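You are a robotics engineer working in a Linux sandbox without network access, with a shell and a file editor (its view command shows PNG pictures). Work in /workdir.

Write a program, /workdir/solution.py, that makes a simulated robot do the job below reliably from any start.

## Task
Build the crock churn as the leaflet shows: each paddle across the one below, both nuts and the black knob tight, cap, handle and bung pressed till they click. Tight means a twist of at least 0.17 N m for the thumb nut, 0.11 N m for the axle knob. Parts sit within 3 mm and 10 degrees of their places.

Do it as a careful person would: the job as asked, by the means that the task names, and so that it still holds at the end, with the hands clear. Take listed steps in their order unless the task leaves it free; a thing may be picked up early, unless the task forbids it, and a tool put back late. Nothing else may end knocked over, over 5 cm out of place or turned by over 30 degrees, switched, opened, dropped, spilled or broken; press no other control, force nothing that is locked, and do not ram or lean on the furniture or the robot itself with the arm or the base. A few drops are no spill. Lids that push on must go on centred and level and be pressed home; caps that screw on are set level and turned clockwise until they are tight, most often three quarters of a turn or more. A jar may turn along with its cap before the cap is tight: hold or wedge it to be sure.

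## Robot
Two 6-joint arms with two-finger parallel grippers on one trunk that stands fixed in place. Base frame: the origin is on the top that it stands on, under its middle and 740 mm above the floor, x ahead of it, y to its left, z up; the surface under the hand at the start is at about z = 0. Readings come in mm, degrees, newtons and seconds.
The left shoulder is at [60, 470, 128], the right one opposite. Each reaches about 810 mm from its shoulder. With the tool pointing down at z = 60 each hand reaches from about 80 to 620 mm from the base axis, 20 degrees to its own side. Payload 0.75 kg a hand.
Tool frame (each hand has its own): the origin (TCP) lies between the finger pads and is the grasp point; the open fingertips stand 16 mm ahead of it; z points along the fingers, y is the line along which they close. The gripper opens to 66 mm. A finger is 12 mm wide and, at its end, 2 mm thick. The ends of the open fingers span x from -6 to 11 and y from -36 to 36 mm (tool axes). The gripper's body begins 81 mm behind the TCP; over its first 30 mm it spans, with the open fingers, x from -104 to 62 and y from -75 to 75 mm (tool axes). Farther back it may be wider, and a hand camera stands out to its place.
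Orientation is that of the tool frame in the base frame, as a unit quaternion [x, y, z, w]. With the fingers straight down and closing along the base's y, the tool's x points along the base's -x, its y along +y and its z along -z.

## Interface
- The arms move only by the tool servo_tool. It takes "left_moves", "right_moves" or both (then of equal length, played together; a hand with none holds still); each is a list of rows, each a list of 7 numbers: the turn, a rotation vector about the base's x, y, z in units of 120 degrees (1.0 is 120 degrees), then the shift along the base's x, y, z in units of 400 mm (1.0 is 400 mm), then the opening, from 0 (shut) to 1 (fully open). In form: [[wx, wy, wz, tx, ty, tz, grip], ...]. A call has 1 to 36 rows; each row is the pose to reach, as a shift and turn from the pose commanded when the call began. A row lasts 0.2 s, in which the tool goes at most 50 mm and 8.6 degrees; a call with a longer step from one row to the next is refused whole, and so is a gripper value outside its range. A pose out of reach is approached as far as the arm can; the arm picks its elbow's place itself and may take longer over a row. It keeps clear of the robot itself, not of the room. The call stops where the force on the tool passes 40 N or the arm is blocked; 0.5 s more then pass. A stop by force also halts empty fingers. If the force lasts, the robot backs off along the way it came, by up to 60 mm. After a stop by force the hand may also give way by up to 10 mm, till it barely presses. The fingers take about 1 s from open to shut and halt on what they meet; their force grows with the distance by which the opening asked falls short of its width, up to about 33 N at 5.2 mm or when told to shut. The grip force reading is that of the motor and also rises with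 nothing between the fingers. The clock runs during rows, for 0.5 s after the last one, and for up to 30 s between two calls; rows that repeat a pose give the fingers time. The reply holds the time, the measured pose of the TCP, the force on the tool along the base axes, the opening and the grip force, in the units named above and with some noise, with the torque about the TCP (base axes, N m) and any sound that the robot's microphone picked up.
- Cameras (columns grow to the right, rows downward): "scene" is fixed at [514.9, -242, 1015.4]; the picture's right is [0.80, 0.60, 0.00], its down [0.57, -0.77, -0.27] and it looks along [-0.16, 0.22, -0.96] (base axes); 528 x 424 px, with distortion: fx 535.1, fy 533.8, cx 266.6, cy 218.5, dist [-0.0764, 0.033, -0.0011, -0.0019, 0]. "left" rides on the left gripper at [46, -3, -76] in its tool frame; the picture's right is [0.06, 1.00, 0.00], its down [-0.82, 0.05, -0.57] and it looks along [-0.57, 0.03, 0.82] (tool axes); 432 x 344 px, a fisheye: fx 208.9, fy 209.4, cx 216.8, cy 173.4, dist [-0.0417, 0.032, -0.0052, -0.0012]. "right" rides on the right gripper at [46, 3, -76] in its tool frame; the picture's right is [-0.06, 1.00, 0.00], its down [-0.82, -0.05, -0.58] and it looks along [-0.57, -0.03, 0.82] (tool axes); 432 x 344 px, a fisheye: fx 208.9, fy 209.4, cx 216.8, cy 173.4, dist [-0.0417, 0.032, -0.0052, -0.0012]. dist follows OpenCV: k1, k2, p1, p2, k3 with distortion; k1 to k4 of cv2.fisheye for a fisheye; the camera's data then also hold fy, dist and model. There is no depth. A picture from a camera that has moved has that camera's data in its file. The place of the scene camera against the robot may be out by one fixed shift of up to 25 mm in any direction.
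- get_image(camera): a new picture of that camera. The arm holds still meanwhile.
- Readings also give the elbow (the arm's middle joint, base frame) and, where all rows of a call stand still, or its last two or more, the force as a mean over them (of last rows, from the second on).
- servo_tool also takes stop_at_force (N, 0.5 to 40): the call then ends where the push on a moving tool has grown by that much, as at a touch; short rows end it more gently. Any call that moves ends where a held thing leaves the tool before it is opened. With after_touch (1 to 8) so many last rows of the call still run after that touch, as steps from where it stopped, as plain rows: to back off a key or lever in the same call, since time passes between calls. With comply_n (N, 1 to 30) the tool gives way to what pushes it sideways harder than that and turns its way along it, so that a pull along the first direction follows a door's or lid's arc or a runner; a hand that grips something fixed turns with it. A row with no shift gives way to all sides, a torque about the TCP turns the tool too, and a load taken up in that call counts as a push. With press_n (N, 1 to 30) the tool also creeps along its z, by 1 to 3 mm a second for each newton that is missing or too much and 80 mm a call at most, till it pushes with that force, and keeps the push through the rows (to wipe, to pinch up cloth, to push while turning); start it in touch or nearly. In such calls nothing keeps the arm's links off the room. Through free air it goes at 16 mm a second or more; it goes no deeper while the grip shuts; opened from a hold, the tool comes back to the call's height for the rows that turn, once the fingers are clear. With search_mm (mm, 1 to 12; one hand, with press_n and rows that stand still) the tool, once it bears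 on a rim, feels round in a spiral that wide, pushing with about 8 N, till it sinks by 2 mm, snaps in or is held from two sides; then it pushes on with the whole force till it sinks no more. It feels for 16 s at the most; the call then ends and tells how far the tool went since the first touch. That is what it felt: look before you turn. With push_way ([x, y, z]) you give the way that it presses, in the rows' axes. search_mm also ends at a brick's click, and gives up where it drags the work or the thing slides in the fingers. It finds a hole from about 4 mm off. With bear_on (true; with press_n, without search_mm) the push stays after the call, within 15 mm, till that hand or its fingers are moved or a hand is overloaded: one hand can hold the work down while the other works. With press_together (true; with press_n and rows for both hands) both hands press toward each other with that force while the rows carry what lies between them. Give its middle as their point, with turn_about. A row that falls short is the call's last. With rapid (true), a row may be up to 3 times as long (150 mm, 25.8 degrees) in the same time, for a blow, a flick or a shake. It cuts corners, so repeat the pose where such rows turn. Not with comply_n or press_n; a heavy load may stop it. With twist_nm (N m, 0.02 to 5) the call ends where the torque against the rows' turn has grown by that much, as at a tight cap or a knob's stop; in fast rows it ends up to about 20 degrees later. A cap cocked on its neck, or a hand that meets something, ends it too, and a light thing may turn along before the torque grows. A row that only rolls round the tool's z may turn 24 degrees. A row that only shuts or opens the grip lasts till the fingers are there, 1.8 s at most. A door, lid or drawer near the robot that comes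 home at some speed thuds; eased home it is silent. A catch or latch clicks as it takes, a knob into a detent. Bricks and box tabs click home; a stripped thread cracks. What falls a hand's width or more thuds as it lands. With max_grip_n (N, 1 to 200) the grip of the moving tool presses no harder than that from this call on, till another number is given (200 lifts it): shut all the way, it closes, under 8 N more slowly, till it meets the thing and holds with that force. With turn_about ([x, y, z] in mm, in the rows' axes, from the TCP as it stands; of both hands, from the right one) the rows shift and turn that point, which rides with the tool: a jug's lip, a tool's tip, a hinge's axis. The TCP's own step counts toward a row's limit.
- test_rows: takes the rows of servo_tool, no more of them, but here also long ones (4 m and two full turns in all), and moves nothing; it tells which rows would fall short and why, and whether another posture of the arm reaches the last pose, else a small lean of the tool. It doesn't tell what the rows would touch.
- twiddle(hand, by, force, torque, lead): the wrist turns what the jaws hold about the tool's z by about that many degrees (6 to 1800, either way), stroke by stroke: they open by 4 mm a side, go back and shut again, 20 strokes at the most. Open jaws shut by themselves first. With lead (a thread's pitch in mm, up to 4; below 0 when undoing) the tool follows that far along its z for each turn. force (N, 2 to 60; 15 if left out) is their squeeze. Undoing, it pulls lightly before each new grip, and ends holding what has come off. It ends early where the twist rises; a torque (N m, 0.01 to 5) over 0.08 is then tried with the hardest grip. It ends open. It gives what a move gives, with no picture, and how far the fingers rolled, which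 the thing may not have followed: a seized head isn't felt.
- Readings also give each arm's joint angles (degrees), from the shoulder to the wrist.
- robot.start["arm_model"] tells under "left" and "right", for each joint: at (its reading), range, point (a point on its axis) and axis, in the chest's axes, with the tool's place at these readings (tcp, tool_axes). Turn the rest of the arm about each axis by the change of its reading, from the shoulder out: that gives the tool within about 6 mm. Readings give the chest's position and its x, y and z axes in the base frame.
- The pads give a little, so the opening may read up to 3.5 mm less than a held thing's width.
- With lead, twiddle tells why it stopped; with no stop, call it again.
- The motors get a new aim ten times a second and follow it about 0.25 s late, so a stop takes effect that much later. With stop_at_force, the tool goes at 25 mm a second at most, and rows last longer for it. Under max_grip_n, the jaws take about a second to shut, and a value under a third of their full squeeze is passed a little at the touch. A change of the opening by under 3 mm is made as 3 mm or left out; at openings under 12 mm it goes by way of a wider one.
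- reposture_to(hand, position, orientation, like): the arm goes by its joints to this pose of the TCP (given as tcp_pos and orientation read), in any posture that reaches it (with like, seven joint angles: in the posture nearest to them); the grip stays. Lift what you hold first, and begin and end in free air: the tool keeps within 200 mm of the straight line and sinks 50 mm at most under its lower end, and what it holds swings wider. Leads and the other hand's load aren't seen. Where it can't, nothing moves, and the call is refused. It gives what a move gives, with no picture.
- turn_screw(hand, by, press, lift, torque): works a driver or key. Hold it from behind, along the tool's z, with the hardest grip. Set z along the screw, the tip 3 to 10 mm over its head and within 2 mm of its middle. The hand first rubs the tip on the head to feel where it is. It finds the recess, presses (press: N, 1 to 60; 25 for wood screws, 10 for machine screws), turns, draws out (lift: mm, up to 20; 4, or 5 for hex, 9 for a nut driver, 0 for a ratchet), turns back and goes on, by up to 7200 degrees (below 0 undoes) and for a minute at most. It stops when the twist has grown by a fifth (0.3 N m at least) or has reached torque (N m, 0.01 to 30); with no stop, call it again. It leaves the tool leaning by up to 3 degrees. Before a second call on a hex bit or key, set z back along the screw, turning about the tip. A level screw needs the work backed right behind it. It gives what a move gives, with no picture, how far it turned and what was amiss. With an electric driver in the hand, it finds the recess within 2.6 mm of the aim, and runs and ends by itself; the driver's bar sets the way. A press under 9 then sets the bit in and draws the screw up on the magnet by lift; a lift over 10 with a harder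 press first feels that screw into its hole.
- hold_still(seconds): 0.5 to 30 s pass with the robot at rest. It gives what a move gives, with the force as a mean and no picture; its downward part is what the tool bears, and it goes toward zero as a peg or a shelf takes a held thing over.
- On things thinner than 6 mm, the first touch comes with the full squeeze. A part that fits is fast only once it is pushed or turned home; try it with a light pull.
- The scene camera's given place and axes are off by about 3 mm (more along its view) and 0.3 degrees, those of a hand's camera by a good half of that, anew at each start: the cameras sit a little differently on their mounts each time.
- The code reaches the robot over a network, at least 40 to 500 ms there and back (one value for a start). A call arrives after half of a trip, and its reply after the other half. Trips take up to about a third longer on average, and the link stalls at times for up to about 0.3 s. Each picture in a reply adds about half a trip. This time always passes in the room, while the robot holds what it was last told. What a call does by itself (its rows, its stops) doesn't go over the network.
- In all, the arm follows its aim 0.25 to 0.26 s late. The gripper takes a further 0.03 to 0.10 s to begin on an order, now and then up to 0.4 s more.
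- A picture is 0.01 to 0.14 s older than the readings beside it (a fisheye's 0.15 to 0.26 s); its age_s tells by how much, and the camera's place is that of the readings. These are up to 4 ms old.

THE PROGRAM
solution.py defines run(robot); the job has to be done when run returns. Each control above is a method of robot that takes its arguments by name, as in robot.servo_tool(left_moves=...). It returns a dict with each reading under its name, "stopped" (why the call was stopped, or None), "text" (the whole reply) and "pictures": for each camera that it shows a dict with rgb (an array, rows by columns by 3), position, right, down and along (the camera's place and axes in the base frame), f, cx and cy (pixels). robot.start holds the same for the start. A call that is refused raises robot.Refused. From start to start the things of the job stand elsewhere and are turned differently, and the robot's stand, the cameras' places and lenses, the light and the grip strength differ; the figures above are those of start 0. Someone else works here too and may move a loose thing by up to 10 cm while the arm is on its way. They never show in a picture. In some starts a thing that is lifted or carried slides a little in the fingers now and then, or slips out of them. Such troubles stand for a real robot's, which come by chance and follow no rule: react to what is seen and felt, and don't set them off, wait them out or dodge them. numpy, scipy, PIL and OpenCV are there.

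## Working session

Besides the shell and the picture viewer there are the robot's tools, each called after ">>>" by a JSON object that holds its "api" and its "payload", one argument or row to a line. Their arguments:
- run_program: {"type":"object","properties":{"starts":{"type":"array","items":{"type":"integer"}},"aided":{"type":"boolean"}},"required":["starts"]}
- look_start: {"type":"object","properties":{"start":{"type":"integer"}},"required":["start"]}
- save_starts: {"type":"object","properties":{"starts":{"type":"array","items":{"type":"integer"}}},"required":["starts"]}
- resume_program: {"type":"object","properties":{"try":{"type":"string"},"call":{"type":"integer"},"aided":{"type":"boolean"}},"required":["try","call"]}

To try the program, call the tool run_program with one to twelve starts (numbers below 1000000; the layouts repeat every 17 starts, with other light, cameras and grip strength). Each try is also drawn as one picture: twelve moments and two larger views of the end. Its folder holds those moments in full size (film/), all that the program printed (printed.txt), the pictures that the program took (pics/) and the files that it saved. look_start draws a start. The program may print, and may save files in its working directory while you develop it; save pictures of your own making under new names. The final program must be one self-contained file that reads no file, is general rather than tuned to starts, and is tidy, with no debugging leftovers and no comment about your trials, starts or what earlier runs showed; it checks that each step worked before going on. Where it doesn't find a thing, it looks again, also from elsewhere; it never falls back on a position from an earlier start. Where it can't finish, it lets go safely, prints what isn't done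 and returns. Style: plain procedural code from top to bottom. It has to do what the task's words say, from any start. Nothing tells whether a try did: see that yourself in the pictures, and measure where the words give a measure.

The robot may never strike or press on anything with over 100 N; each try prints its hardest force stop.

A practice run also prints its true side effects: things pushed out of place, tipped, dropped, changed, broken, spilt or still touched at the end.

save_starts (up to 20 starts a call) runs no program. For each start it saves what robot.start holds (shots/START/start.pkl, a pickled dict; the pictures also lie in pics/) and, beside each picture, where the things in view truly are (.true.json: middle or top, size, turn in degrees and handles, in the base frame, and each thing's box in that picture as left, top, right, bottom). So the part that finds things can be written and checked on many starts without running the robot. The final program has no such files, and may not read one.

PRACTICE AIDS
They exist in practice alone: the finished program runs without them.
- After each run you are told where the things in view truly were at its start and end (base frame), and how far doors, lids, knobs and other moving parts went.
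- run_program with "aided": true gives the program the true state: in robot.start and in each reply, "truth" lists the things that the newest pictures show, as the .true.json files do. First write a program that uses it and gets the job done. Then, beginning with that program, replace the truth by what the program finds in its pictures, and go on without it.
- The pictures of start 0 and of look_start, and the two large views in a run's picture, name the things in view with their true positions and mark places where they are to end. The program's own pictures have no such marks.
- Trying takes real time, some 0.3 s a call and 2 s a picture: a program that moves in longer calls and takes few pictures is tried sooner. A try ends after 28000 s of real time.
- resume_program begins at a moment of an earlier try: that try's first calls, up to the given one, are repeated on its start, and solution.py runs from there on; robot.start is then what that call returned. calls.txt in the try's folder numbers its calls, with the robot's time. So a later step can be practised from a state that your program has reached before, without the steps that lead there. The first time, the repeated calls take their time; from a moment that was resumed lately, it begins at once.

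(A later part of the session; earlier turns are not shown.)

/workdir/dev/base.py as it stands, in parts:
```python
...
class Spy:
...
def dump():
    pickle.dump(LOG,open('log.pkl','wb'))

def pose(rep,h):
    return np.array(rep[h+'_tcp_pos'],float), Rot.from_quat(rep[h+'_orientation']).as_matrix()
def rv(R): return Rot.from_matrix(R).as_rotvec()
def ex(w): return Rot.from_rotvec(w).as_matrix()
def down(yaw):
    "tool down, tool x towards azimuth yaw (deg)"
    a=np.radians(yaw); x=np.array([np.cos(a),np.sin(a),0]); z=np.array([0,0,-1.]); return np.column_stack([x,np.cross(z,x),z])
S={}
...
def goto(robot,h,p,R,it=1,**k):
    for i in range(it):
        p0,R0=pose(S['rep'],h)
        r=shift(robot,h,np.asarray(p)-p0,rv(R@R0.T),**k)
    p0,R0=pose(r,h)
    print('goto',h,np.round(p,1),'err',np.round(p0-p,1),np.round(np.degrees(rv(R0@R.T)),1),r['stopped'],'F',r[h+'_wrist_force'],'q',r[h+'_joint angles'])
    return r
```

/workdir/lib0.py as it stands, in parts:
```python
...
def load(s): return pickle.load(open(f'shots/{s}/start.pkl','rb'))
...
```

>>> {"api": "run_program", "payload": {
  "starts": [1],
  "aided": true
}}

```text
start 1: the program ran to its end; ended at 13 s after 18 calls; force stops 0; side effects: none; picture: runs/003_start1/film.png
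truly, at the start (base frame, mm): churn crock middle [322.0, -60.0, 62.0], turned 135.0 degrees; dasher shaft middle [184.0, 7.0, 64.0], turned 135.0 degrees; churn paddle middle [598.0, -216.0, 17.0], turned 135.0 degrees; churn paddle middle [509.0, -127.0, 17.0], turned 135.0 degrees; churn paddle middle [641.0, -172.0, 17.0], turned 135.0 degrees; churn paddle middle [553.0, -83.0, 17.0], turned 135.0 degrees; gear plate middle [470.0, -251.0, 42.0], turned 135.0 degrees; brass pinion middle [269.0, 92.0, 16.0], turned 135.0 degrees; crank wheel middle [110.0, 110.0, 21.0], turned 135.0 degrees; thumb nut middle [318.0, 141.0, 16.0], turned 135.0 degrees; thumb nut middle [274.0, 185.0, 16.0], turned 135.0 degrees; shaft cap middle [225.0, 136.0, 17.0], turned 135.0 degrees; axle knob middle [230.0, 230.0, 16.0], turned 135.0 degrees; crank handle middle [187.0, 272.0, 35.0], turned 135.0 degrees; cork bung middle [159.0, 202.0, 21.0], turned 135.0 degrees; crock churn leaflet middle [162.0, -227.0, 133.0], turned 136.0 degrees
truly, at the end (base frame, mm): churn crock middle [322.0, -60.0, 62.0], turned 135.0 degrees; dasher shaft middle [184.0, 7.0, 64.0], turned 135.0 degrees; churn paddle middle [598.0, -216.0, 17.0], turned 135.0 degrees; churn paddle middle [509.0, -127.0, 17.0], turned 135.0 degrees; churn paddle middle [641.0, -172.0, 17.0], turned 135.0 degrees; churn paddle middle [553.0, -83.0, 17.0], turned 135.0 degrees; gear plate middle [470.0, -251.0, 42.0], turned 135.0 degrees; brass pinion middle [269.0, 92.0, 16.0], turned 135.0 degrees; crank wheel middle [110.0, 110.0, 21.0], turned 135.0 degrees; thumb nut middle [318.0, 141.0, 16.0], turned 135.0 degrees; thumb nut middle [274.0, 185.0, 16.0], turned 135.0 degrees; shaft cap middle [225.0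, 136.0, 17.0], turned 135.0 degrees; axle knob middle [230.0, 230.0, 16.0], turned 135.0 degrees; crank handle middle [187.0, 272.0, 35.0], turned 135.0 degrees; cork bung middle [159.0, 202.0, 21.0], turned 135.0 degrees; crock churn board middle [350.0, -32.0, 13.0], turned 135.0 degrees
 'left_grip_force', 'left_joint angles', 'left_elbow', 'right_tcp_pos', 'right_orientation', 'right_wrist_force', 'right_wrist_torque', 'right_finger_gap', 'right_grip_force', 'right_joint angles', 'right_elbow', 'right hand out of reach, approached as far as the arm can', "right joints allow a turn about the tool's z of", 'chest position', 'chest axes', 'truth', 'pictures'])
time_s: 1.8
left_tcp_pos: [323.2, 143.1, 248.7]
left_orientation: [0.003, 1.0, 0.006, -0.005]
left_wrist_force: [2.7, -4.2, 4.0]
left_wrist_torque: [0.06, 0.07, 0.02]
left_finger_gap: 66.0
left_grip_force: 0.1
left_joint angles: [51.1, 13.1, 0.0, 68.9, 0.1, 99.0, 50.8]
left_elbow: [139.0, 372.0, 406.9]
right_tcp_pos: [477.9, -200.0, 271.4]
right_orientation: [0.001, 1.0, -0.001, -0.004]
right_wrist_force: [-4.7, -1.9, -0.6]
right_wrist_torque: [-0.01, -0.09, -0.2]
right_finger_gap: 66.0
right_grip_force: 0.1
right_joint angles: [32.8, 43.1, 0.0, 13.7, 0.2, 123.7, 33.0]
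right_elbow: [268.9, -335.0, 307.0]
right hand out of reach, approached as far as the arm can: row 5 (row 5: joint 5 at its end (1 is at the shoulder); short by 20.0 mm and 0.0 degrees)
right joints allow a turn about the tool's z of: [140.0, -200.0]
chest position: [0.1, -0.1, 128.1]
chest axes: [[1.0, 0.0, 0.0], [0.0, 1.0, 0.0], [0.0, 0.0, 1.0]]
dict_keys(['stopped', 'text', 'taken', 'truth', 'pictures'])
taken
goto left [116.9 -67.1 290. ] err [21.7 22.5 -7.4] [ 3.5  1.7 13.4] None F [-2.9, 9.6, -3.7] q [76.8, 41.0, 0.0, 16.4, 13.0, 114.9, -38.1]
goto left [ 215.9 -166.1  290. ] err [-77.4 121.2  -5.7] [ 3.2  1.6 13.2] None F [-1.7, 8.0, -3.6] q [76.8, 41.1, 0.0, 15.9, 13.0, 114.9, -38.2]
goto left [ 307.9 -258.   290. ] err [-169.2  212.5   -6.4] [ 3.1  1.7 13.2] None F [-1.5, 8.0, -2.2] q [76.8, 41.4, 0.0, 15.6, 13.0, 115.0, -38.1]
goto left [ 336.1 -229.7  190. ] err [-197.2  182.4   91.4] [ 2.9  1.7 12.6] None F [-1.9, 6.7, -2.1] q [76.8, 41.6, 0.0, 15.6, 13.1, 114.7, -39.0]
goto left [ 244.2 -137.8  190. ] err [-99.   86.4  79.8] [ 3.5  1.5 11.5] None F [-1.0, 1.4, -0.1] q [76.3, 44.5, 0.0, 12.5, 13.2, 115.8, -40.4]
goto left [145.2 -38.8 190. ] err [ 1.1 -0.  -4.3] [0.2 0.2 0. ] None F [3.1, -17.3, 3.4] q [75.3, 26.9, 0.0, 61.1, 13.2, 84.6, -60.1]
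goto left [162.9 -21.1 140. ] err [1.1 1.4 1.3] [0.  0.6 0.1] None F [4.2, -14.0, 1.2] q [72.6, 24.4, 0.0, 73.7, 14.2, 75.4, -65.2]
goto left [258.4  74.4 250. ] err [ 4.   0.  -2.6] [0.1 0.5 0.3] None F [-0.1, -0.4, -4.9] q [56.2, 14.9, 0.0, 68.0, 15.0, 94.3, -77.0]
```

```bash
cd /workdir; ls -R runs/003_start1 | head -60; cat runs/003_start1/calls.txt; head -c 2500 runs/003_start1/printed.txt
```

```text
runs/003_start1:
calls.txt
film
film.png
log.pkl
pics
printed.txt
solution.py

runs/003_start1/film:
00_0s.png
01_0s.png
02_2s.png
03_2s.png
04_7s.png
05_7s.png
06_13s.png
07_13s.png
08_13s.png
09_13s.png
10_13s.png
11_13s.png

runs/003_start1/pics:
000_left.json
000_left.png
000_right.json
000_right.png
000_scene.json
000_scene.png
002_scene.json
002_scene.png
004_left.json
004_left.png
006_left.json
006_left.png
009_left.json
009_left.png
011_left.json
011_left.png
013_left.json
013_left.png
015_left.json
015_left.png
017_left.json
017_left.png
020_scene.json
020_scene.png
1 1.8 s servo_tool
2 1.9 s get_image
3 5.6 s servo_tool
4 5.7 s get_image
5 6.5 s servo_tool
6 6.5 s get_image
7 7.3 s servo_tool
8 7.3 s get_image
9 8.1 s servo_tool
10 8.2 s get_image
11 8.9 s servo_tool
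12 9.0 s get_image
13 10.4 s servo_tool
14 10.5 s get_image
15 11.4 s servo_tool
16 11.5 s get_image
17 13.1 s servo_tool
18 13.1 s get_image
dict_keys(['stopped', 'text', 'time_s', 'left_tcp_pos', 'left_orientation', 'left_wrist_force', 'left_wrist_torque', 'left_finger_gap', 'left_grip_force', 'left_joint angles', 'left_elbow', 'right_tcp_pos', 'right_orientation', 'right_wrist_force', 'right_wrist_torque', 'right_finger_gap', 'right_grip_force', 'right_joint angles', 'right_elbow', 'chest position', 'chest axes', 'truth', 'pictures', 'arm_model'])
[{'name': 'churn crock', 'centre': [322.0, -60.0, 62.0], 'size': [162.0, 116.0, 104.0], 'yaw': 135.0, 'tilt': 0, 'foot_top_z': [10.0, 114.0]}, {'name': 'dasher shaft', 'centre': [184.0, 7.0, 64.0], 'size': [18.0, 18.0, 108.0], 'yaw': 135.0, 'tilt': 0, 'foot_top_z': [10.0, 118.0]}, {'name': 'churn paddle', 'centre': [598.0, -216.0, 17.0], 'size': [88.0, 24.0, 13.0], 'yaw': 135.0, 'tilt': 0, 'foot_top_z': [10.0, 23.0]}, {'name': 'churn paddle', 'centre': [509.0, -127.0, 17.0], 'size': [88.0, 24.0, 13.0], 'yaw': 135.0, 'tilt': 0, 'foot_top_z': [10.0, 23.0]}, {'name': 'churn paddle', 'centre': [641.0, -172.0, 17.0], 'size': [88.0, 24.0, 13.0], 'yaw': 135.0, 'tilt': 0, 'foot_top_z': [10.0, 23.0]}, {'name': 'churn paddle', 'centre': [553.0, -83.0, 17.0], 'size': [88.0, 24.0, 13.0], 'yaw': 135.0, 'tilt': 0, 'foot_top_z': [10.0, 23.0]}, {'name': 'gear plate', 'centre': [470.0, -251.0, 42.0], 'size': [166.0, 118.0, 41.0], 'yaw': 135.0, 'tilt': 0, 'foot_top_z': [22.0, 63.0]}, {'name': 'brass pinion', 'centre': [269.0, 92.0, 16.0], 'size': [28.0, 30.0, 12.0], 'yaw': 135.0, 'tilt': 0, 'foot_top_z': [10.0, 22.0]}, {'name': 'crank wheel', 'centre': [110.0, 110.0, 21.0], 'size': [70.0, 69.0, 22.0], 'yaw': 135.0, 'tilt': 0, 'foot_top_z': [10.0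, 32.0]}, {'name': 'thumb nut', 'centre': [318.0, 141.0, 16.0], 'size': [25.0, 25.0, 12.0], 'yaw': 135.0, 'tilt': 0, 'foot_top_z': [10.0, 22.0]}, {'name': 'thumb nut', 'centre': [274.0, 185.0, 16.0], 'size': [25.0, 25.0, 12.0], 'yaw': 135.0, 'tilt': 0, 'foot_top_z': [10.0, 22.0]}, {'name': 'shaft cap', 'centre': [225.0, 136.0, 17.0], 'size': [18.0, 18.0, 14.0], 'yaw': 135.0, 'tilt': 0, 'foot_top_z': [10.0, 24.0]}, {'name': 'axle knob', 'centre': [230.0, 230.0, 16.0], 'size': [25.0, 25.0, 12.0], 'yaw': 135.0, 'tilt': 0, 'foot_top_z': [10.0, 22.0]}, {'name': 'crank handle', 'centre': [187.0, 272.0, 35.0], 'size': [19.0, 19.0, 50.0], 'yaw': 135.0, 'tilt': 0, 'foot_top_z': [10.0, 60.0]}, {'name': 'cork bung', 'centre': [159.0, 202.0, 21.0], 'size': [24.0, 24.0, 21.0], 'yaw': 135.0, 'tilt': 0, 'foot_top_z': [10.0, 31.0]}, {'name': 
```

View /workdir/runs/003_start1/film.png

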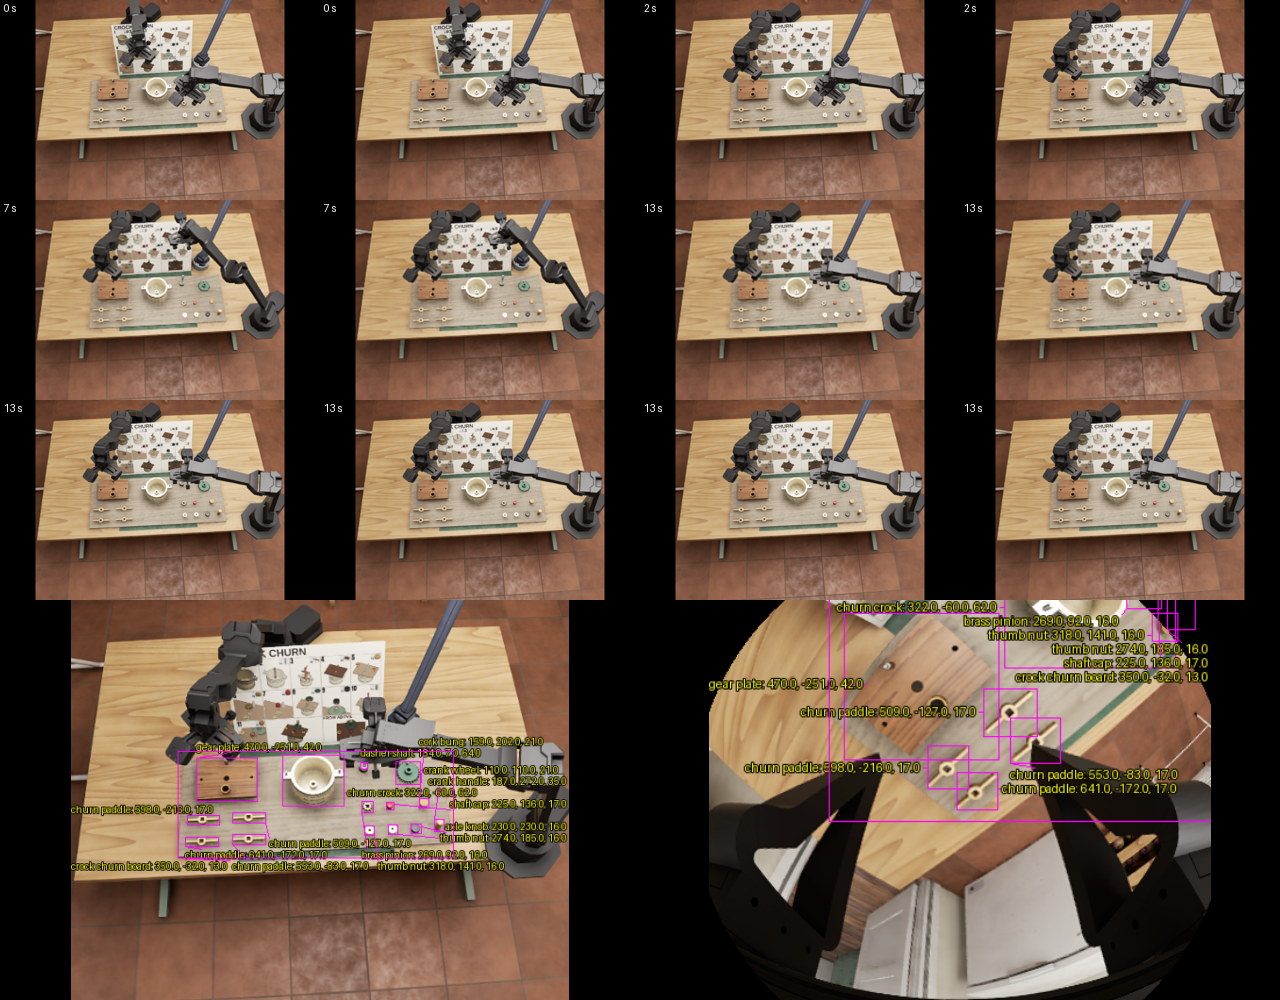

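```bash
cd /workdir; python3 -c "
import cv2,numpy as np
ims=[cv2.resize(cv2.imread(f'runs/003_start1/pics/{n}_left.png'),None,fx=1.8,fy=1.8,interpolation=cv2.INTER_CUBIC) for n in ['004','013','015','017']]
cv2.imwrite('pics/a.png',np.vstack([np.hstack(ims[:2]),np.hstack(ims[2:])]))
print(cv2.imread('runs/003_start1/film/04_7s.png').shape)
"
```

```text
(400, 640, 3)
```

View /workdir/pics/a.png

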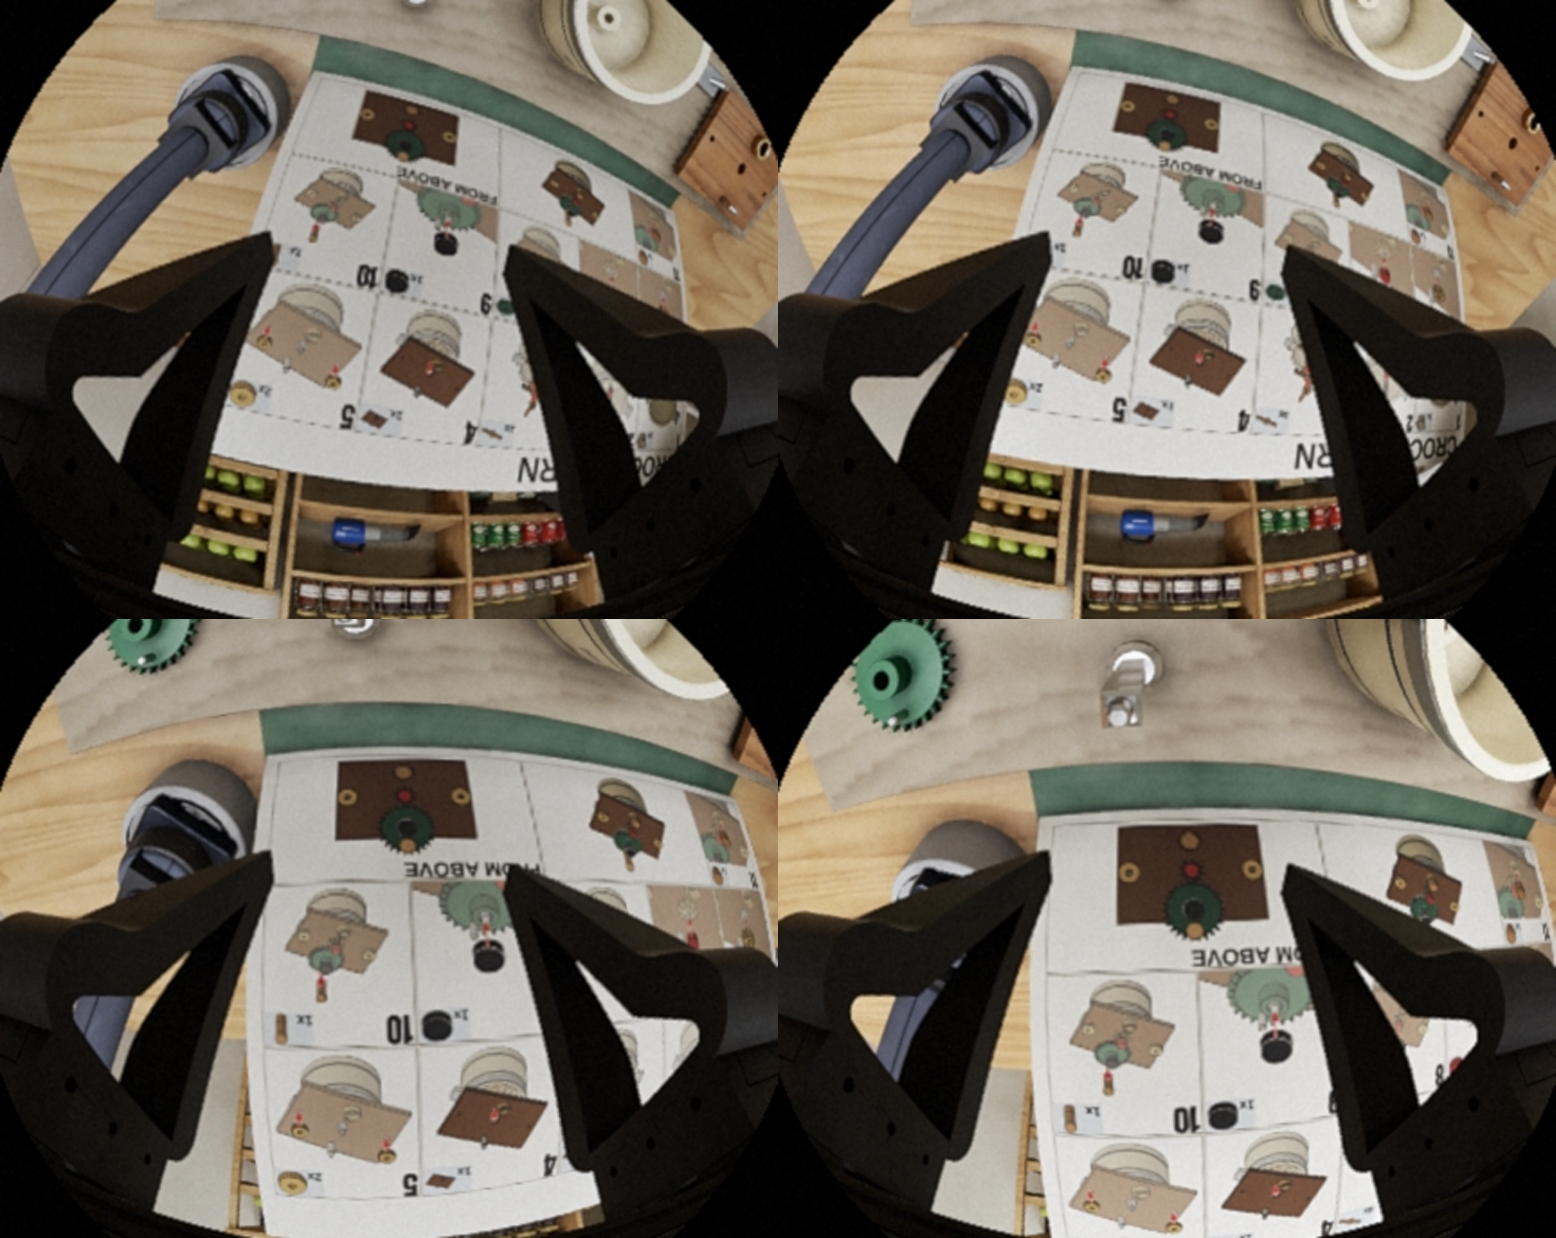

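```bash
cd /workdir; cat > dev/kin.py <<'E'
def arm_fk(m,q):
    "tool pose in chest frame for joint readings q"
    R=np.eye(3); t=np.zeros(3); pts=[]
    for a,p,q0,qi in zip(m['axis'],m['point'],m['at'],q):
        a=np.array(a,float); p=np.array(p,float)
        pts.append(R@p+t)
        if np.linalg.norm(a)<.5: continue
        Q=ex(a/np.linalg.norm(a)*np.radians(qi-q0))
        t=t+R@(p-Q@p); R=R@Q
    return R@np.array(m['tcp'])+t+[0,0,128], R@np.array(m['tool_axes']).T, np.array(pts)+[0,0,128]
def arm_ik(h,p,R):
    "closed form: joint angles (j1,j2,j4,j5,j6,j7), or None"
    s=1 if h=='left' else -1
    w=np.asarray(p)-200*R[:,2]-[60,470*s,128]
    az=np.arctan2(w[1],w[0]); r=np.hypot(w[0],w[1]); d=np.linalg.norm(w)
    L1,L2=305.94,300.
    if d>=L1+L2 or d<20: return None
    e1=np.arctan2(w[2],r)+np.arccos((L1*L1+d*d-L2*L2)/(2*L1*d))
    bend=np.pi-np.arccos((L1*L1+L2*L2-d*d)/(2*L1*L2))
    e2=e1-bend
    f=np.array([np.cos(az)*np.cos(e2),np.sin(az)*np.cos(e2),np.sin(e2)]); n=np.array([-np.sin(az),np.cos(az),0]); u=np.cross(n,f)
    z=R[:,2]
    j6=np.arccos(np.clip(f@z,-1,1)); j5=np.arctan2(z@n,z@u)
    n2=np.cross(f,z); n2/=np.linalg.norm(n2)
    j7=np.arctan2(np.cross(n2,R[:,1])@z,n2@R[:,1])
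    return np.degrees([-s*az,np.radians(78.7)-e1,bend+np.radians(11.3),j5*s,j6,-s*j7])
E
cat > /tmp/t.py <<'E'
exec(open('dev/base.py').read()); exec(open('dev/kin.py').read())
L=pickle.load(open('runs/003_start1/log.pkl','rb'))
m=L[0][2]['arm_model']
for n,k,o in L:
    if 'left_tcp_pos' in o:
        for h in ['left','right']:
            p,R=pose(o,h); q=o[h+'_joint angles']
            p2,R2,_=arm_fk(m[h],q)
            print(h,q,np.round(arm_ik(h,p,R),1),np.round(p2-p,1),np.round(np.degrees(rv(R2@R.T)),1))
print(L[2][2]['pictures']['scene'].keys(), L[4][2]['text'], L[4][2]['taken'])
E
python3 /tmp/t.py
```

```text
left [51.1, 13.1, 0.0, 68.9, 0.1, 99.3, 50.8] [51.1 13.  68.9 -0.  99.2 50.8] [-0.   0.3  0.1] [0.  0.  0.1]
right [50.6, 9.5, 0.0, 73.8, 0.2, 97.8, 50.1] [50.6  9.4 73.8 -0.2 97.8 50. ] [-0.3 -0.1 -0.2] [-0.   0.  -0.1]
left [51.1, 13.1, 0.0, 68.9, 0.1, 99.0, 50.8] [51.2 13.  69.  -0.  98.9 50.8] [0.1 0.1 0.1] [0.  0.1 0.1]
right [32.8, 43.1, 0.0, 13.7, 0.2, 123.7, 33.0] [ 32.8  43.   13.6  -0.2 123.8  33. ] [ 0.3  0.1 -0.5] [-0.  0. -0.]
left [76.8, 41.0, 0.0, 16.4, 13.0, 114.9, -38.1] [ 76.8  40.9  16.6 -13.  114.8 -38.1] [0.1 0.2 0.4] [-0.  0.  0.]
right [32.8, 43.1, 0.0, 13.5, 0.2, 123.8, 33.0] [ 32.8  43.6  12.4  -0.2 124.4  33. ] [-0.1  0.1  0.4] [ 0.  -0.1 -0. ]
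left [76.8, 41.1, 0.0, 15.9, 13.0, 114.9, -38.2] [ 76.9  41.3  15.4 -13.  115.3 -38.1] [ 0.3 -0.   0.3] [-0.1  0.1  0.1]
right [32.8, 43.1, 0.0, 13.5, 0.2, 123.8, 33.0] [ 32.8  43.6  12.4  -0.2 124.4  33. ] [-0.1  0.1  0.4] [ 0.  -0.1 -0. ]
left [76.8, 41.4, 0.0, 15.6, 13.0, 115.0, -38.1] [ 76.8  41.3  15.5 -13.1 115.1 -38.1] [ 0.3 -0.  -0.4] [ 0.1 -0.   0.1]Traceback (most recent call last):
  File "/tmp/t.py", line 9, in <module>
    print(h,q,np.round(arm_ik(h,p,R),1),np.round(p2-p,1),np.round(np.degrees(rv(R2@R.T)),1))
              ~~~~~~~~^^^^^^^^^^^^^^^^^
    return _wrapfunc(a, 'round', decimals=decimals, out=out)
    return _wrapit(obj, method, *args, **kwds)
    result = getattr(arr, method)(*args, **kwds)
TypeError: unsupported operand type(s) for *: 'NoneType' and 'float'
```

```bash
cd /workdir; sed -i 's/np.radians(11.3),j5\*s/np.radians(11.3),-j5*s/' dev/kin.py; cat > dev/e2.py <<'E'
c=np.array([322,-60,0.]); Rb=ex([0,0,np.radians(135)])
B=lambda x,y,z: c+Rb@np.array([x,y,z])
def nat(h,p,roll=0,lean=0):
    s=1 if h=='left' else -1
    az=np.arctan2(p[1]-470*s,p[0]-60)
    return ex(np.radians(lean)*np.array([np.sin(az),-np.cos(az),0]))@down(np.degrees(az)+180+roll)
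PLAN=[('right',B(-60,0,230),0,0),('right',B(-60,30,230),80,0),('right',B(-60,30,230),160,0),
 ('right',B(-110,130,220),160,0),('right',B(-110,110,170),160,0),('right',B(-130,95,110),160,0),('right',B(-60,130,200),160,0),('right',B(-40,160,230),160,0),
 ('right',B(-100,60,220),80,0),('right',B(-240,30,150),0,0),('right',B(-240,10,100),0,0),('right',B(-240,30,100),60,0),('right',B(-240,30,100),-40,0),('right',B(-240,30,100),-90,0),
 ('right',B(-180,-85,100),0,10),('right',B(-180,-85,45),0,5),('right',B(-180,-85,45),-80,5),('right',B(-240,-30,200),0,10),
 ('left',B(100,0,220),0,0),('left',B(0,0,190),0,0),('left',B(0,0,140),0,0),('left',B(0,0,140),60,0),('left',B(0,0,140),-70,0),('left',B(72,0,140),-70,0),('left',B(72,0,140),0,0),
 ('left',B(145,50,150),0,0),('left',B(145,50,115),0,0),('left',B(180,30,60),0,0),('left',B(145,-70,60),0,0),('left',B(145,-70,35),0,0),('left',B(145,-140,35),0,0),('left',B(207,-140,35),0,0),('left',B(207,-70,35),0,0),
 ('left',B(270,-140,45),0,0),('left',B(300,-70,50),0,0),('left',B(330,-140,80),0,0),('left',B(370,-150,50),0,0),('left',B(300,-20,90),0,0),('left',B(270,30,55),0,0),('left',B(270,30,55),80,0),('left',B(270,-70,200),0,0)]
def run(robot):
    robot=Spy(robot); S['rep']=robot.start
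    goto(robot,'left',B(270,-100,250),nat('left',B(270,-100,250)))
    for h,p,roll,lean in PLAN:
        goto(robot,h,p,nat(h,p,roll,lean))
        robot.hold_still(seconds=0.5)
        robot.get_image(camera=h)
    robot.get_image(camera='scene')
    dump()
E
cat dev/base.py dev/kin.py dev/e2.py > solution.py; python3 -c "
exec(open('solution.py').read())
for h,p,roll,lean in PLAN:
    q=arm_ik(h,p,nat(h,p,roll,lean)); print(h,np.round(p),None if q is None else np.round(q))
"
```

```text
right [ 364. -102.  230.] [ 50.  25.  54.   0. 101.  -0.]
right [ 343. -124.  230.] [ 51.  18.  65.   0.  97. -80.]
right [ 343. -124.  230.] [  51.   18.   65.    0.   97. -160.]
right [ 308. -230.  220.] [  44.   -3.   95.    0.   88. -160.]
right [ 322. -216.  170.] [  44.    2.   99.    0.   79. -160.]
right [ 347. -219.  110.] [  41.    8.  103.    0.   69. -160.]
right [ 273. -194.  200.] [  52.   -2.   98.    0.   84. -160.]
right [ 237. -201.  230.] [  57.   -7.   98.    0.   89. -160.]
right [ 350. -173.  220.] [ 46.  11.  78.   0.  92. -80.]
right [ 470. -251.  150.] [28. 22. 75.  0. 83.  0.]
right [ 485. -237.  100.] [29. 28. 75.  0. 77.  0.]
right [ 470. -251.  100.] [ 28.  24.  81.   0.  75. -60.]
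right [ 470. -251.  100.] [28. 24. 81.  0. 75. 40.]
right [ 470. -251.  100.] [28. 24. 81.  0. 75. 90.]
right [ 509. -127.  100.] [37. 38. 58.  0. 74. -0.]
right [ 509. -127.   45.] [37. 44. 56. -0. 74. -0.]
right [ 509. -127.   45.] [37. 44. 56. -0. 74. 80.]
right [ 513. -208.  200.] [30. 27. 57.  0. 86.  0.]
left [251.  11. 220.] [ 67.  31.  47.  -0. 102.  -0.]
left [322. -60. 190.] None
left [322. -60. 140.] None
left [322. -60. 140.] None
left [322. -60. 140.] None
left [271.  -9. 140.] [ 66.  36.  54.  -0.  91. -70.]
left [271.  -9. 140.] [66. 36. 54. -0. 91. -0.]
left [184.   7. 150.] [75. 25. 70. -0. 85. -0.]
left [184.   7. 115.] [75. 26. 75. -0. 79. -0.]
left [174.  46.  60.] [75. 22. 93. -0. 65. -0.]
left [269.  92.  60.] [61. 20. 95. -0. 65. -0.]
left [269.  92.  35.] [61. 23. 97. -0. 61. -0.]
left [318. 142.  35.] [ 52.  20. 101.  -0.  59.   0.]
left [275. 185.  35.] [ 53.  11. 116.  -0.  54.   0.]
left [225. 136.  35.] [ 64.  13. 112.  -0.  55.  -0.]
left [230. 230.  45.] [ 55.  -1. 128.  -0.  52.  -0.]
left [159. 202.  50.] [ 70.  -3. 130.  -0.  53.  -0.]
left [188. 272.  80.] [ 57. -16. 136.  -0.  59.  -0.]
left [166. 308.  50.] [ 57. -20. 147.  -0.  53.   0.]
left [124. 166.  90.] [ 78.  -3. 121.  -0.  62.  -0.]
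left [110. 110.  55.] [ 82.  10. 112.  -0.  58.  -0.]
left [110. 110.  55.] [ 82.  10. 112.  -0.  58.  80.]
left [181. 180. 200.] [ 67.  -8. 105.  -0.  84.   0.]
```

```bash
cd /workdir; python3 - <<'E'
s=open('dev/e2.py').read()
s=s.replace("""('left',B(100,0,220),0,0),('left',B(0,0,190),0,0),('left',B(0,0,140),0,0),('left',B(0,0,140),60,0),('left',B(0,0,140),-70,0),""",
"""('right',B(0,0,190),0,0),('right',B(0,0,140),0,0),('right',B(0,0,140),60,0),('right',B(0,0,140),-70,0),('right',B(-72,0,140),0,0),('right',B(-72,0,140),-80,0),('right',B(-240,30,200),0,0),('left',B(100,0,220),0,0),""")
s=s.replace("('left',B(145,50,115),0,0),('left',B(180,30,60),0,0)","('left',B(145,50,130),0,0),('left',B(200,30,130),0,0),('left',B(200,20,70),0,0),('left',B(200,-50,90),0,0)")
open('dev/e2.py','w').write(s)
E
cat dev/base.py dev/kin.py dev/e2.py > solution.py
```

```text
(no output)
```

>>> {"api": "run_program", "payload": {
  "starts": [1],
  "aided": true
}}

```text
start 1: the program ran to its end; ended at 134 s after 140 calls; force stops 0; side effects: none; picture: runs/004_start1/film.png
truly, at the start (base frame, mm): churn crock middle [322.0, -60.0, 62.0], turned 135.0 degrees; dasher shaft middle [184.0, 7.0, 64.0], turned 135.0 degrees; churn paddle middle [598.0, -216.0, 17.0], turned 135.0 degrees; churn paddle middle [509.0, -127.0, 17.0], turned 135.0 degrees; churn paddle middle [641.0, -172.0, 17.0], turned 135.0 degrees; churn paddle middle [553.0, -83.0, 17.0], turned 135.0 degrees; gear plate middle [470.0, -251.0, 42.0], turned 135.0 degrees; brass pinion middle [269.0, 92.0, 16.0], turned 135.0 degrees; crank wheel middle [110.0, 110.0, 21.0], turned 135.0 degrees; thumb nut middle [318.0, 141.0, 16.0], turned 135.0 degrees; thumb nut middle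 [274.0, 185.0, 16.0], turned 135.0 degrees; shaft cap middle [225.0, 136.0, 17.0], turned 135.0 degrees; axle knob middle [230.0, 230.0, 16.0], turned 135.0 degrees; crank handle middle [187.0, 272.0, 35.0], turned 135.0 degrees; cork bung middle [159.0, 202.0, 21.0], turned 135.0 degrees; crock churn leaflet middle [162.0, -227.0, 133.0], turned 136.0 degrees
truly, at the end (base frame, mm): churn crock middle [322.0, -60.0, 62.0], turned 135.0 degrees; dasher shaft middle [184.0, 7.0, 64.0], turned 135.0 degrees; churn paddle middle [598.0, -216.0, 17.0], turned 135.0 degrees; churn paddle middle [509.0, -127.0, 17.0], turned 135.0 degrees; churn paddle middle [641.0, -172.0, 17.0], turned 135.0 degrees; churn paddle middle [553.0, -83.0, 17.0], turned 135.0 degrees; gear plate middle [470.0, -251.0, 42.0], turned 135.0 degrees; brass pinion middle [305.0, 120.0, 16.0], turned 141.0 degrees; crank wheel middle [131.0, 47.0, 21.0], turned 147.0 degrees; thumb nut middle [320.0, 147.0, 16.0], turned 163.0 degrees; thumb nut middle [270.0, 223.0, 16.0], turned -8.0 degrees; shaft cap middle [213.0, 99.0, 19.0], turned 158.0 degrees; axle knob middle [230.0, 230.0, 16.0], turned 135.0 degrees; crank handle middle [174.0, 242.0, 19.0], turned 155.0 degrees; cork bung middle [137.0, 205.0, 21.0], turned 107.0 degrees; crock churn board middle [350.0, -32.0, 13.0], turned 135.0 degrees
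] None F [4.6, -7.3, 3.0] q [66.2, 36.2, 0.0, 53.7, -0.5, 91.0, -0.5]
goto left [184.1   7.2 150. ] err [-2.  -2.4 -5.6] [ 1.2 -0.1 -0.2] None F [3.8, -14.3, 0.5] q [75.5, 26.2, 0.0, 68.9, -0.4, 86.0, 0.3]
goto left [184.1   7.2 130. ] err [-0.7  0.8  0.2] [0.1 0.2 0.3] None F [3.8, -14.1, 1.5] q [75.0, 25.3, 0.0, 73.1, 0.2, 81.8, 0.2]
goto left [159.4  60.2 130. ] err [ 3.5 -0.7  5. ] [-0.4  0.   0.6] None F [2.3, -11.9, 1.7] q [75.8, 13.9, 0.0, 89.6, 0.2, 76.1, -0.1]
goto left [166.4  67.3  70. ] err [-1.9  1.9 11.6] [-1.4 -0.3 -0.6] None F [-0.3, -0.8, 3.3] q [75.3, 14.9, 0.0, 98.9, 0.1, 64.8, -0.6]
goto left [215.9 116.8  90. ] err [  2.3  -1.8 -10.8] [ 0.9  0.4 -0.2] None F [4.6, -9.1, -0.9] q [66.0, 12.2, 0.0, 103.4, 0.0, 65.4, -0.5]
goto left [269.  92.  60.] err [-4.8  6.7  2. ] [-0.1 -0.1 -0.3] None F [-5.5, 8.3, 0.3] q [61.2, 18.9, 0.0, 96.9, 0.0, 64.1, -0.1]
goto left [269.  92.  35.] err [-0.3 -0.5  1.9] [-0.  -0.3  0.6] None F [-4.3, 7.7, 0.8] q [61.3, 22.5, 0.0, 96.7, -0.2, 60.7, 0.9]
goto left [318.5 141.5  35. ] err [ 0.6 -7.  -4.5] [-0.2  0.4  0. ] None F [4.8, -9.2, -0.4] q [52.1, 21.8, 0.0, 99.2, 0.5, 59.1, 0.0]
goto left [274.6 185.4  35. ] err [1.9 1.4 0. ] [ 0.3 -0.2  0.2] None F [5.2, -6.4, -1.5] q [52.7, 10.8, 0.0, 115.3, -0.3, 54.0, 0.0]
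goto left [225.1 135.9  35. ] err [-3.2  5.   1.9] [-0.4 -0.2  0.1] None F [-3.6, 7.6, 0.0] q [63.8, 11.9, 0.0, 113.3, 0.0, 54.5, 0.2]
goto left [230.1 229.9  45. ] err [ 3.  -4.9  0.7] [ 0.1  0.1 -0.4] None F [4.5, -7.3, -0.7] q [54.8, 0.4, 0.0, 126.9, 0.0, 52.8, -0.3]
goto left [159.4 201.6  50. ] err [0.7 0.7 2.1] [0.  0.  0.5] None F [3.5, -8.7, -2.6] q [69.4, -2.8, 0.0, 129.3, 0.1, 53.5, 0.0]
goto left [187.6 272.3  80. ] err [-1.9 -2.3  1.9] [-0.3 -0.2 -0.6] None F [4.3, -7.1, 0.2] q [58.0, -15.7, 0.0, 136.0, -0.1, 59.5, 0.3]
goto left [166.4 307.7  50. ] err [2.  1.1 4. ] [-0.  -0.3  0.3] None F [2.1, -6.6, -0.1] q [56.2, -20.4, 0.0, 146.5, -0.2, 53.9, -0.2]
goto left [124.  166.3  90. ] err [ 3.1  4.3 -2. ] [0.1 0.3 0.7] None F [-0.8, 7.4, -1.3] q [77.2, -3.0, 0.0, 121.5, 0.3, 61.7, -0.4]
goto left [109.9 109.7  55. ] err [-2.5 -0.2 -2.1] [ 0.7  0.3 -0.2] None F [-0.7, 7.9, -0.5] q [82.4, 10.3, 0.0, 111.9, 0.3, 58.5, -0.1]
goto left [109.9 109.7  55. ] err [-0.7  1.2 -2.2] [ 1.6 -1.5 -0.5] None F [-0.6, 7.4, -0.6] q [83.1, 10.5, 0.0, 111.7, -1.9, 59.1, 81.4]
goto left [180.6 180.4 200. ] err [-1.8 -5.3 -4.5] [1.2 2.1 0.4] None F [-0.1, -0.5, -4.9] q [67.2, -6.2, 0.0, 103.4, 1.4, 84.7, 0.0]
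```

```bash
cd /workdir; cat > dev/mont.py <<'E'
import sys,cv2,numpy as np,glob
def mont(files,out,cols=3,sc=1.2,rot=False,crop=None):
    ims=[]
    for f in files:
        im=cv2.imread(f)
        if crop: im=im[crop[1]:crop[3],crop[0]:crop[2]]
        im=cv2.resize(im,None,fx=sc,fy=sc,interpolation=cv2.INTER_CUBIC)
        if rot: im=im[::-1,::-1].copy()
        cv2.putText(im,f.split('/')[-1][:-4],(3,14),0,.5,(0,255,255),1); ims.append(im)
    H=max(i.shape[0] for i in ims); W=max(i.shape[1] for i in ims)
    ims=[cv2.copyMakeBorder(i,0,H-i.shape[0],0,W-i.shape[1],0) for i in ims]
    while len(ims)%cols: ims.append(ims[0]*0)
    cv2.imwrite(out,np.vstack([np.hstack(ims[i:i+cols]) for i in range(0,len(ims),cols)]))
E
ls runs/004_start1/pics | grep png | tr '\n' ' '; grep goto runs/004_start1/printed.txt | head -30 | cut -c1-130; python3 -c "
exec(open('dev/mont.py').read())
F=sorted(glob.glob('runs/004_start1/pics/*_right.png'))[1:]
mont([F[i] for i in (3,4,5,6)],'pics/a.png',2,1.8,True)
"
```

```text
000_left.png 000_right.png 000_scene.png 005_right.png 008_right.png 012_right.png 015_right.png 019_right.png 022_right.png 025_right.png 029_right.png 033_right.png 036_right.png 040_right.png 043_right.png 047_right.png 050_right.png 054_right.png 057_right.png 061_right.png 064_right.png 068_right.png 071_right.png 075_right.png 079_right.png 082_right.png 086_right.png 089_right.png 093_left.png 096_left.png 100_left.png 103_left.png 107_left.png 110_left.png 113_left.png 117_left.png 120_left.png 123_left.png 127_left.png 130_left.png 133_left.png 137_left.png 140_left.png 143_left.png 147_left.png 150_left.png 153_left.png 157_left.png 160_left.png 161_scene.png goto left [201.8 201.6 250. ] err [ 3.8 -1.4  1. ] [-0.1  0.9  0.8] None F [3.5, -7.0, 4.9] q [61.2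, -9.7, 0.0, 96.4, 0.8, 93.6, -
goto right [ 364.4 -102.4  230. ] err [-2.8  0.  -1.2] [ 0.3  0.9 -0.3] None F [-9.2, -9.4, -7.8] q [50.3, 25.2, 0.0, 54.3, 0.9, 1
goto right [ 343.2 -123.6  230. ] err [ 3.1  2.2 -5.4] [-0.5  2.1  0.1] None F [8.6, 11.5, 4.9] q [50.0, 20.2, 0.0, 63.1, 1.3, 98.
goto right [ 343.2 -123.6  230. ] err [-0.2  0.6 -0.7] [-0.2  2.4 -0.1] None F [4.1, 5.4, -0.5] q [50.0, 19.4, 0.0, 63.4, 1.8, 98.
goto right [ 307.9 -229.7  220. ] err [ 1.  -0.2  6.3] [ 0.5 -0.1  0.3] None F [5.6, 6.4, 2.6] q [43.8, -2.9, 0.0, 93.7, 0.2, 88.7
goto right [ 322.  -215.6  170. ] err [-0.3 -4.2  7.3] [ 0.8 -1.   0.3] None F [1.6, 0.3, 3.2] q [43.8, 0.4, 0.0, 99.3, -0.2, 78.9
goto right [ 346.7 -219.1  110. ] err [-1.5  3.1  1.1] [-0.4  0.   0.5] None F [1.1, 0.9, 2.6] q [41.8, 8.2, 0.0, 102.3, -0.2, 69.
goto right [ 272.5 -194.4  200. ] err [  3.3  -4.1 -10.3] [-0.9  1.2 -1.2] None F [0.7, 0.6, -4.4] q [51.3, -0.9, 0.0, 98.6, 0.3, 
goto right [ 237.1 -201.4  230. ] err [0.5 1.8 0.8] [ 0.4 -0.   0. ] None F [1.3, -0.8, -3.8] q [56.6, -7.1, 0.0, 97.5, 0.2, 89.2,
goto right [ 350.3 -173.1  220. ] err [-5.7  2.   0.9] [-2.1 -0.2  1.5] None F [-6.8, -7.4, -3.7] q [47.2, 11.3, 0.0, 76.7, -1.7, 
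goto right [ 470.5 -250.9  150. ] err [-1.  -1.   1.3] [-1.8  0.6 -0.3] None F [-8.8, -4.8, -1.7] q [28.6, 22.7, 0.0, 73.2, -1.3, 
goto right [ 484.6 -236.8  100. ] err [ 3.6 -1.3  3.9] [-0.1 -0.6 -1.2] None F [1.3, 1.4, 3.5] q [28.5, 27.6, 0.0, 74.5, -0.3, 77.
goto right [ 470.5 -250.9  100. ] err [ -2.5   1.5 -11.6] [0.2 2.1 0.3] None F [11.1, 6.3, -0.4] q [27.9, 25.4, 0.0, 81.2, 1.1, 75
goto right [ 470.5 -250.9  100. ] err [ 0.7 -5.5  1.7] [-2.8  1.2  0.1] None F [-5.1, -3.5, -3.0] q [28.3, 25.0, 0.0, 79.1, -1.9, 
goto right [ 470.5 -250.9  100. ] err [ 2.9  1.6 -1.2] [-1.6 -0.1  0.2] None F [11.4, 5.2, 0.4] q [28.7, 25.0, 0.0, 79.7, -1.4, 75
goto right [ 509.4 -127.2  100. ] err [-2.  -4.1  3.2] [ 0.5  2.3 -0.6] None F [-13.0, -9.4, -2.0] q [36.5, 38.5, 0.0, 56.3, 1.9, 
goto right [ 509.4 -127.2   45. ] err [-0.7  0.7  4.5] [0.1 0.1 0.5] None F [-7.4, -6.1, 1.0] q [37.4, 44.4, 0.0, 55.6, 0.1, 75.1,
goto right [ 509.4 -127.2   45. ] err [ 1.1  1.4 -3.4] [-2.1  0.1  0.5] None F [-8.8, -8.1, -0.1] q [37.9, 46.5, 0.0, 53.2, -1.6, 
goto right [ 512.9 -208.5  200. ] err [ -1.3   5.8 -12.6] [0.2 3.  0. ] None F [3.8, 3.1, -2.4] q [30.0, 29.6, 0.0, 55.5, 1.6, 87.
goto right [322. -60. 190.] err [ 2.2 -4.  14.8] [ 1.1 -0.7 -0. ] None F [-7.7, -12.3, -5.4] q [56.9, 25.1, 0.0, 59.1, 0.0, 94.5, 
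goto right [322. -60. 140.] err [ 1.7 -0.1  4.6] [ 0.7 -0.6 -0. ] None F [1.5, -0.1, 3.0] q [57.3, 26.0, 0.0, 69.2, -0.1, 83.8, -0
goto right [322. -60. 140.] err [-1.2  0.  -4.7] [-0.7  1.1 -0.8] None F [-7.1, -11.2, -3.0] q [57.3, 27.6, 0.0, 68.3, 0.5, 85.3, 
goto right [322. -60. 140.] err [ 0.4  0.  -0.2] [-2.5  0.3  1.3] None F [-3.6, -5.7, -1.4] q [57.8, 28.5, 0.0, 66.1, -1.1, 87.7, 
goto right [ 372.9 -110.9  140. ] err [-2.8  5.1 -8.8] [-0.5  2.  -0.8] None F [7.8, 11.2, 0.0] q [49.1, 26.4, 0.0, 71.1, 1.3, 84.
goto right [ 372.9 -110.9  140. ] err [ 2.1 -5.5  0.8] [-2.7 -0.3  0.7] None F [-1.2, -3.2, -4.5] q [49.2, 25.3, 0.0, 71.2, -2.1, 
goto right [ 470.5 -250.9  200. ] err [-0.1  2.5  8.3] [ 1.5  1.6 -1. ] None F [-11.0, -5.5, -4.1] q [27.5, 22.5, 0.0, 62.6, 2.1, 
goto left [251.3  10.7 220. ] err [-2.   0.4 -5. ] [0.4 0.2 0.1] None F [-4.9, 14.9, -6.5] q [67.6, 30.5, 0.0, 48.2, 0.0, 101.7, 0
goto left [271.1  -9.1 140. ] err [ 0.3 -0.2  5.9] [-0.2  1.5 -0.2] None F [1.5, -3.4, 3.7] q [65.7, 36.2, 0.0, 51.7, 1.4, 92.5, -
goto left [271.1  -9.1 140. ] err [ 1.4  2.3 -4.5] [ 1.  -0.1 -0.4] None F [4.6, -7.3, 3.0] q [66.2, 36.2, 0.0, 53.7, -0.5, 91.0, 
goto left [184.1   7.2 150. ] err [-2.  -2.4 -5.6] [ 1.2 -0.1 -0.2] None F [3.8, -14.3, 0.5] q [75.5, 26.2, 0.0, 68.9, -0.4, 86.0,
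```

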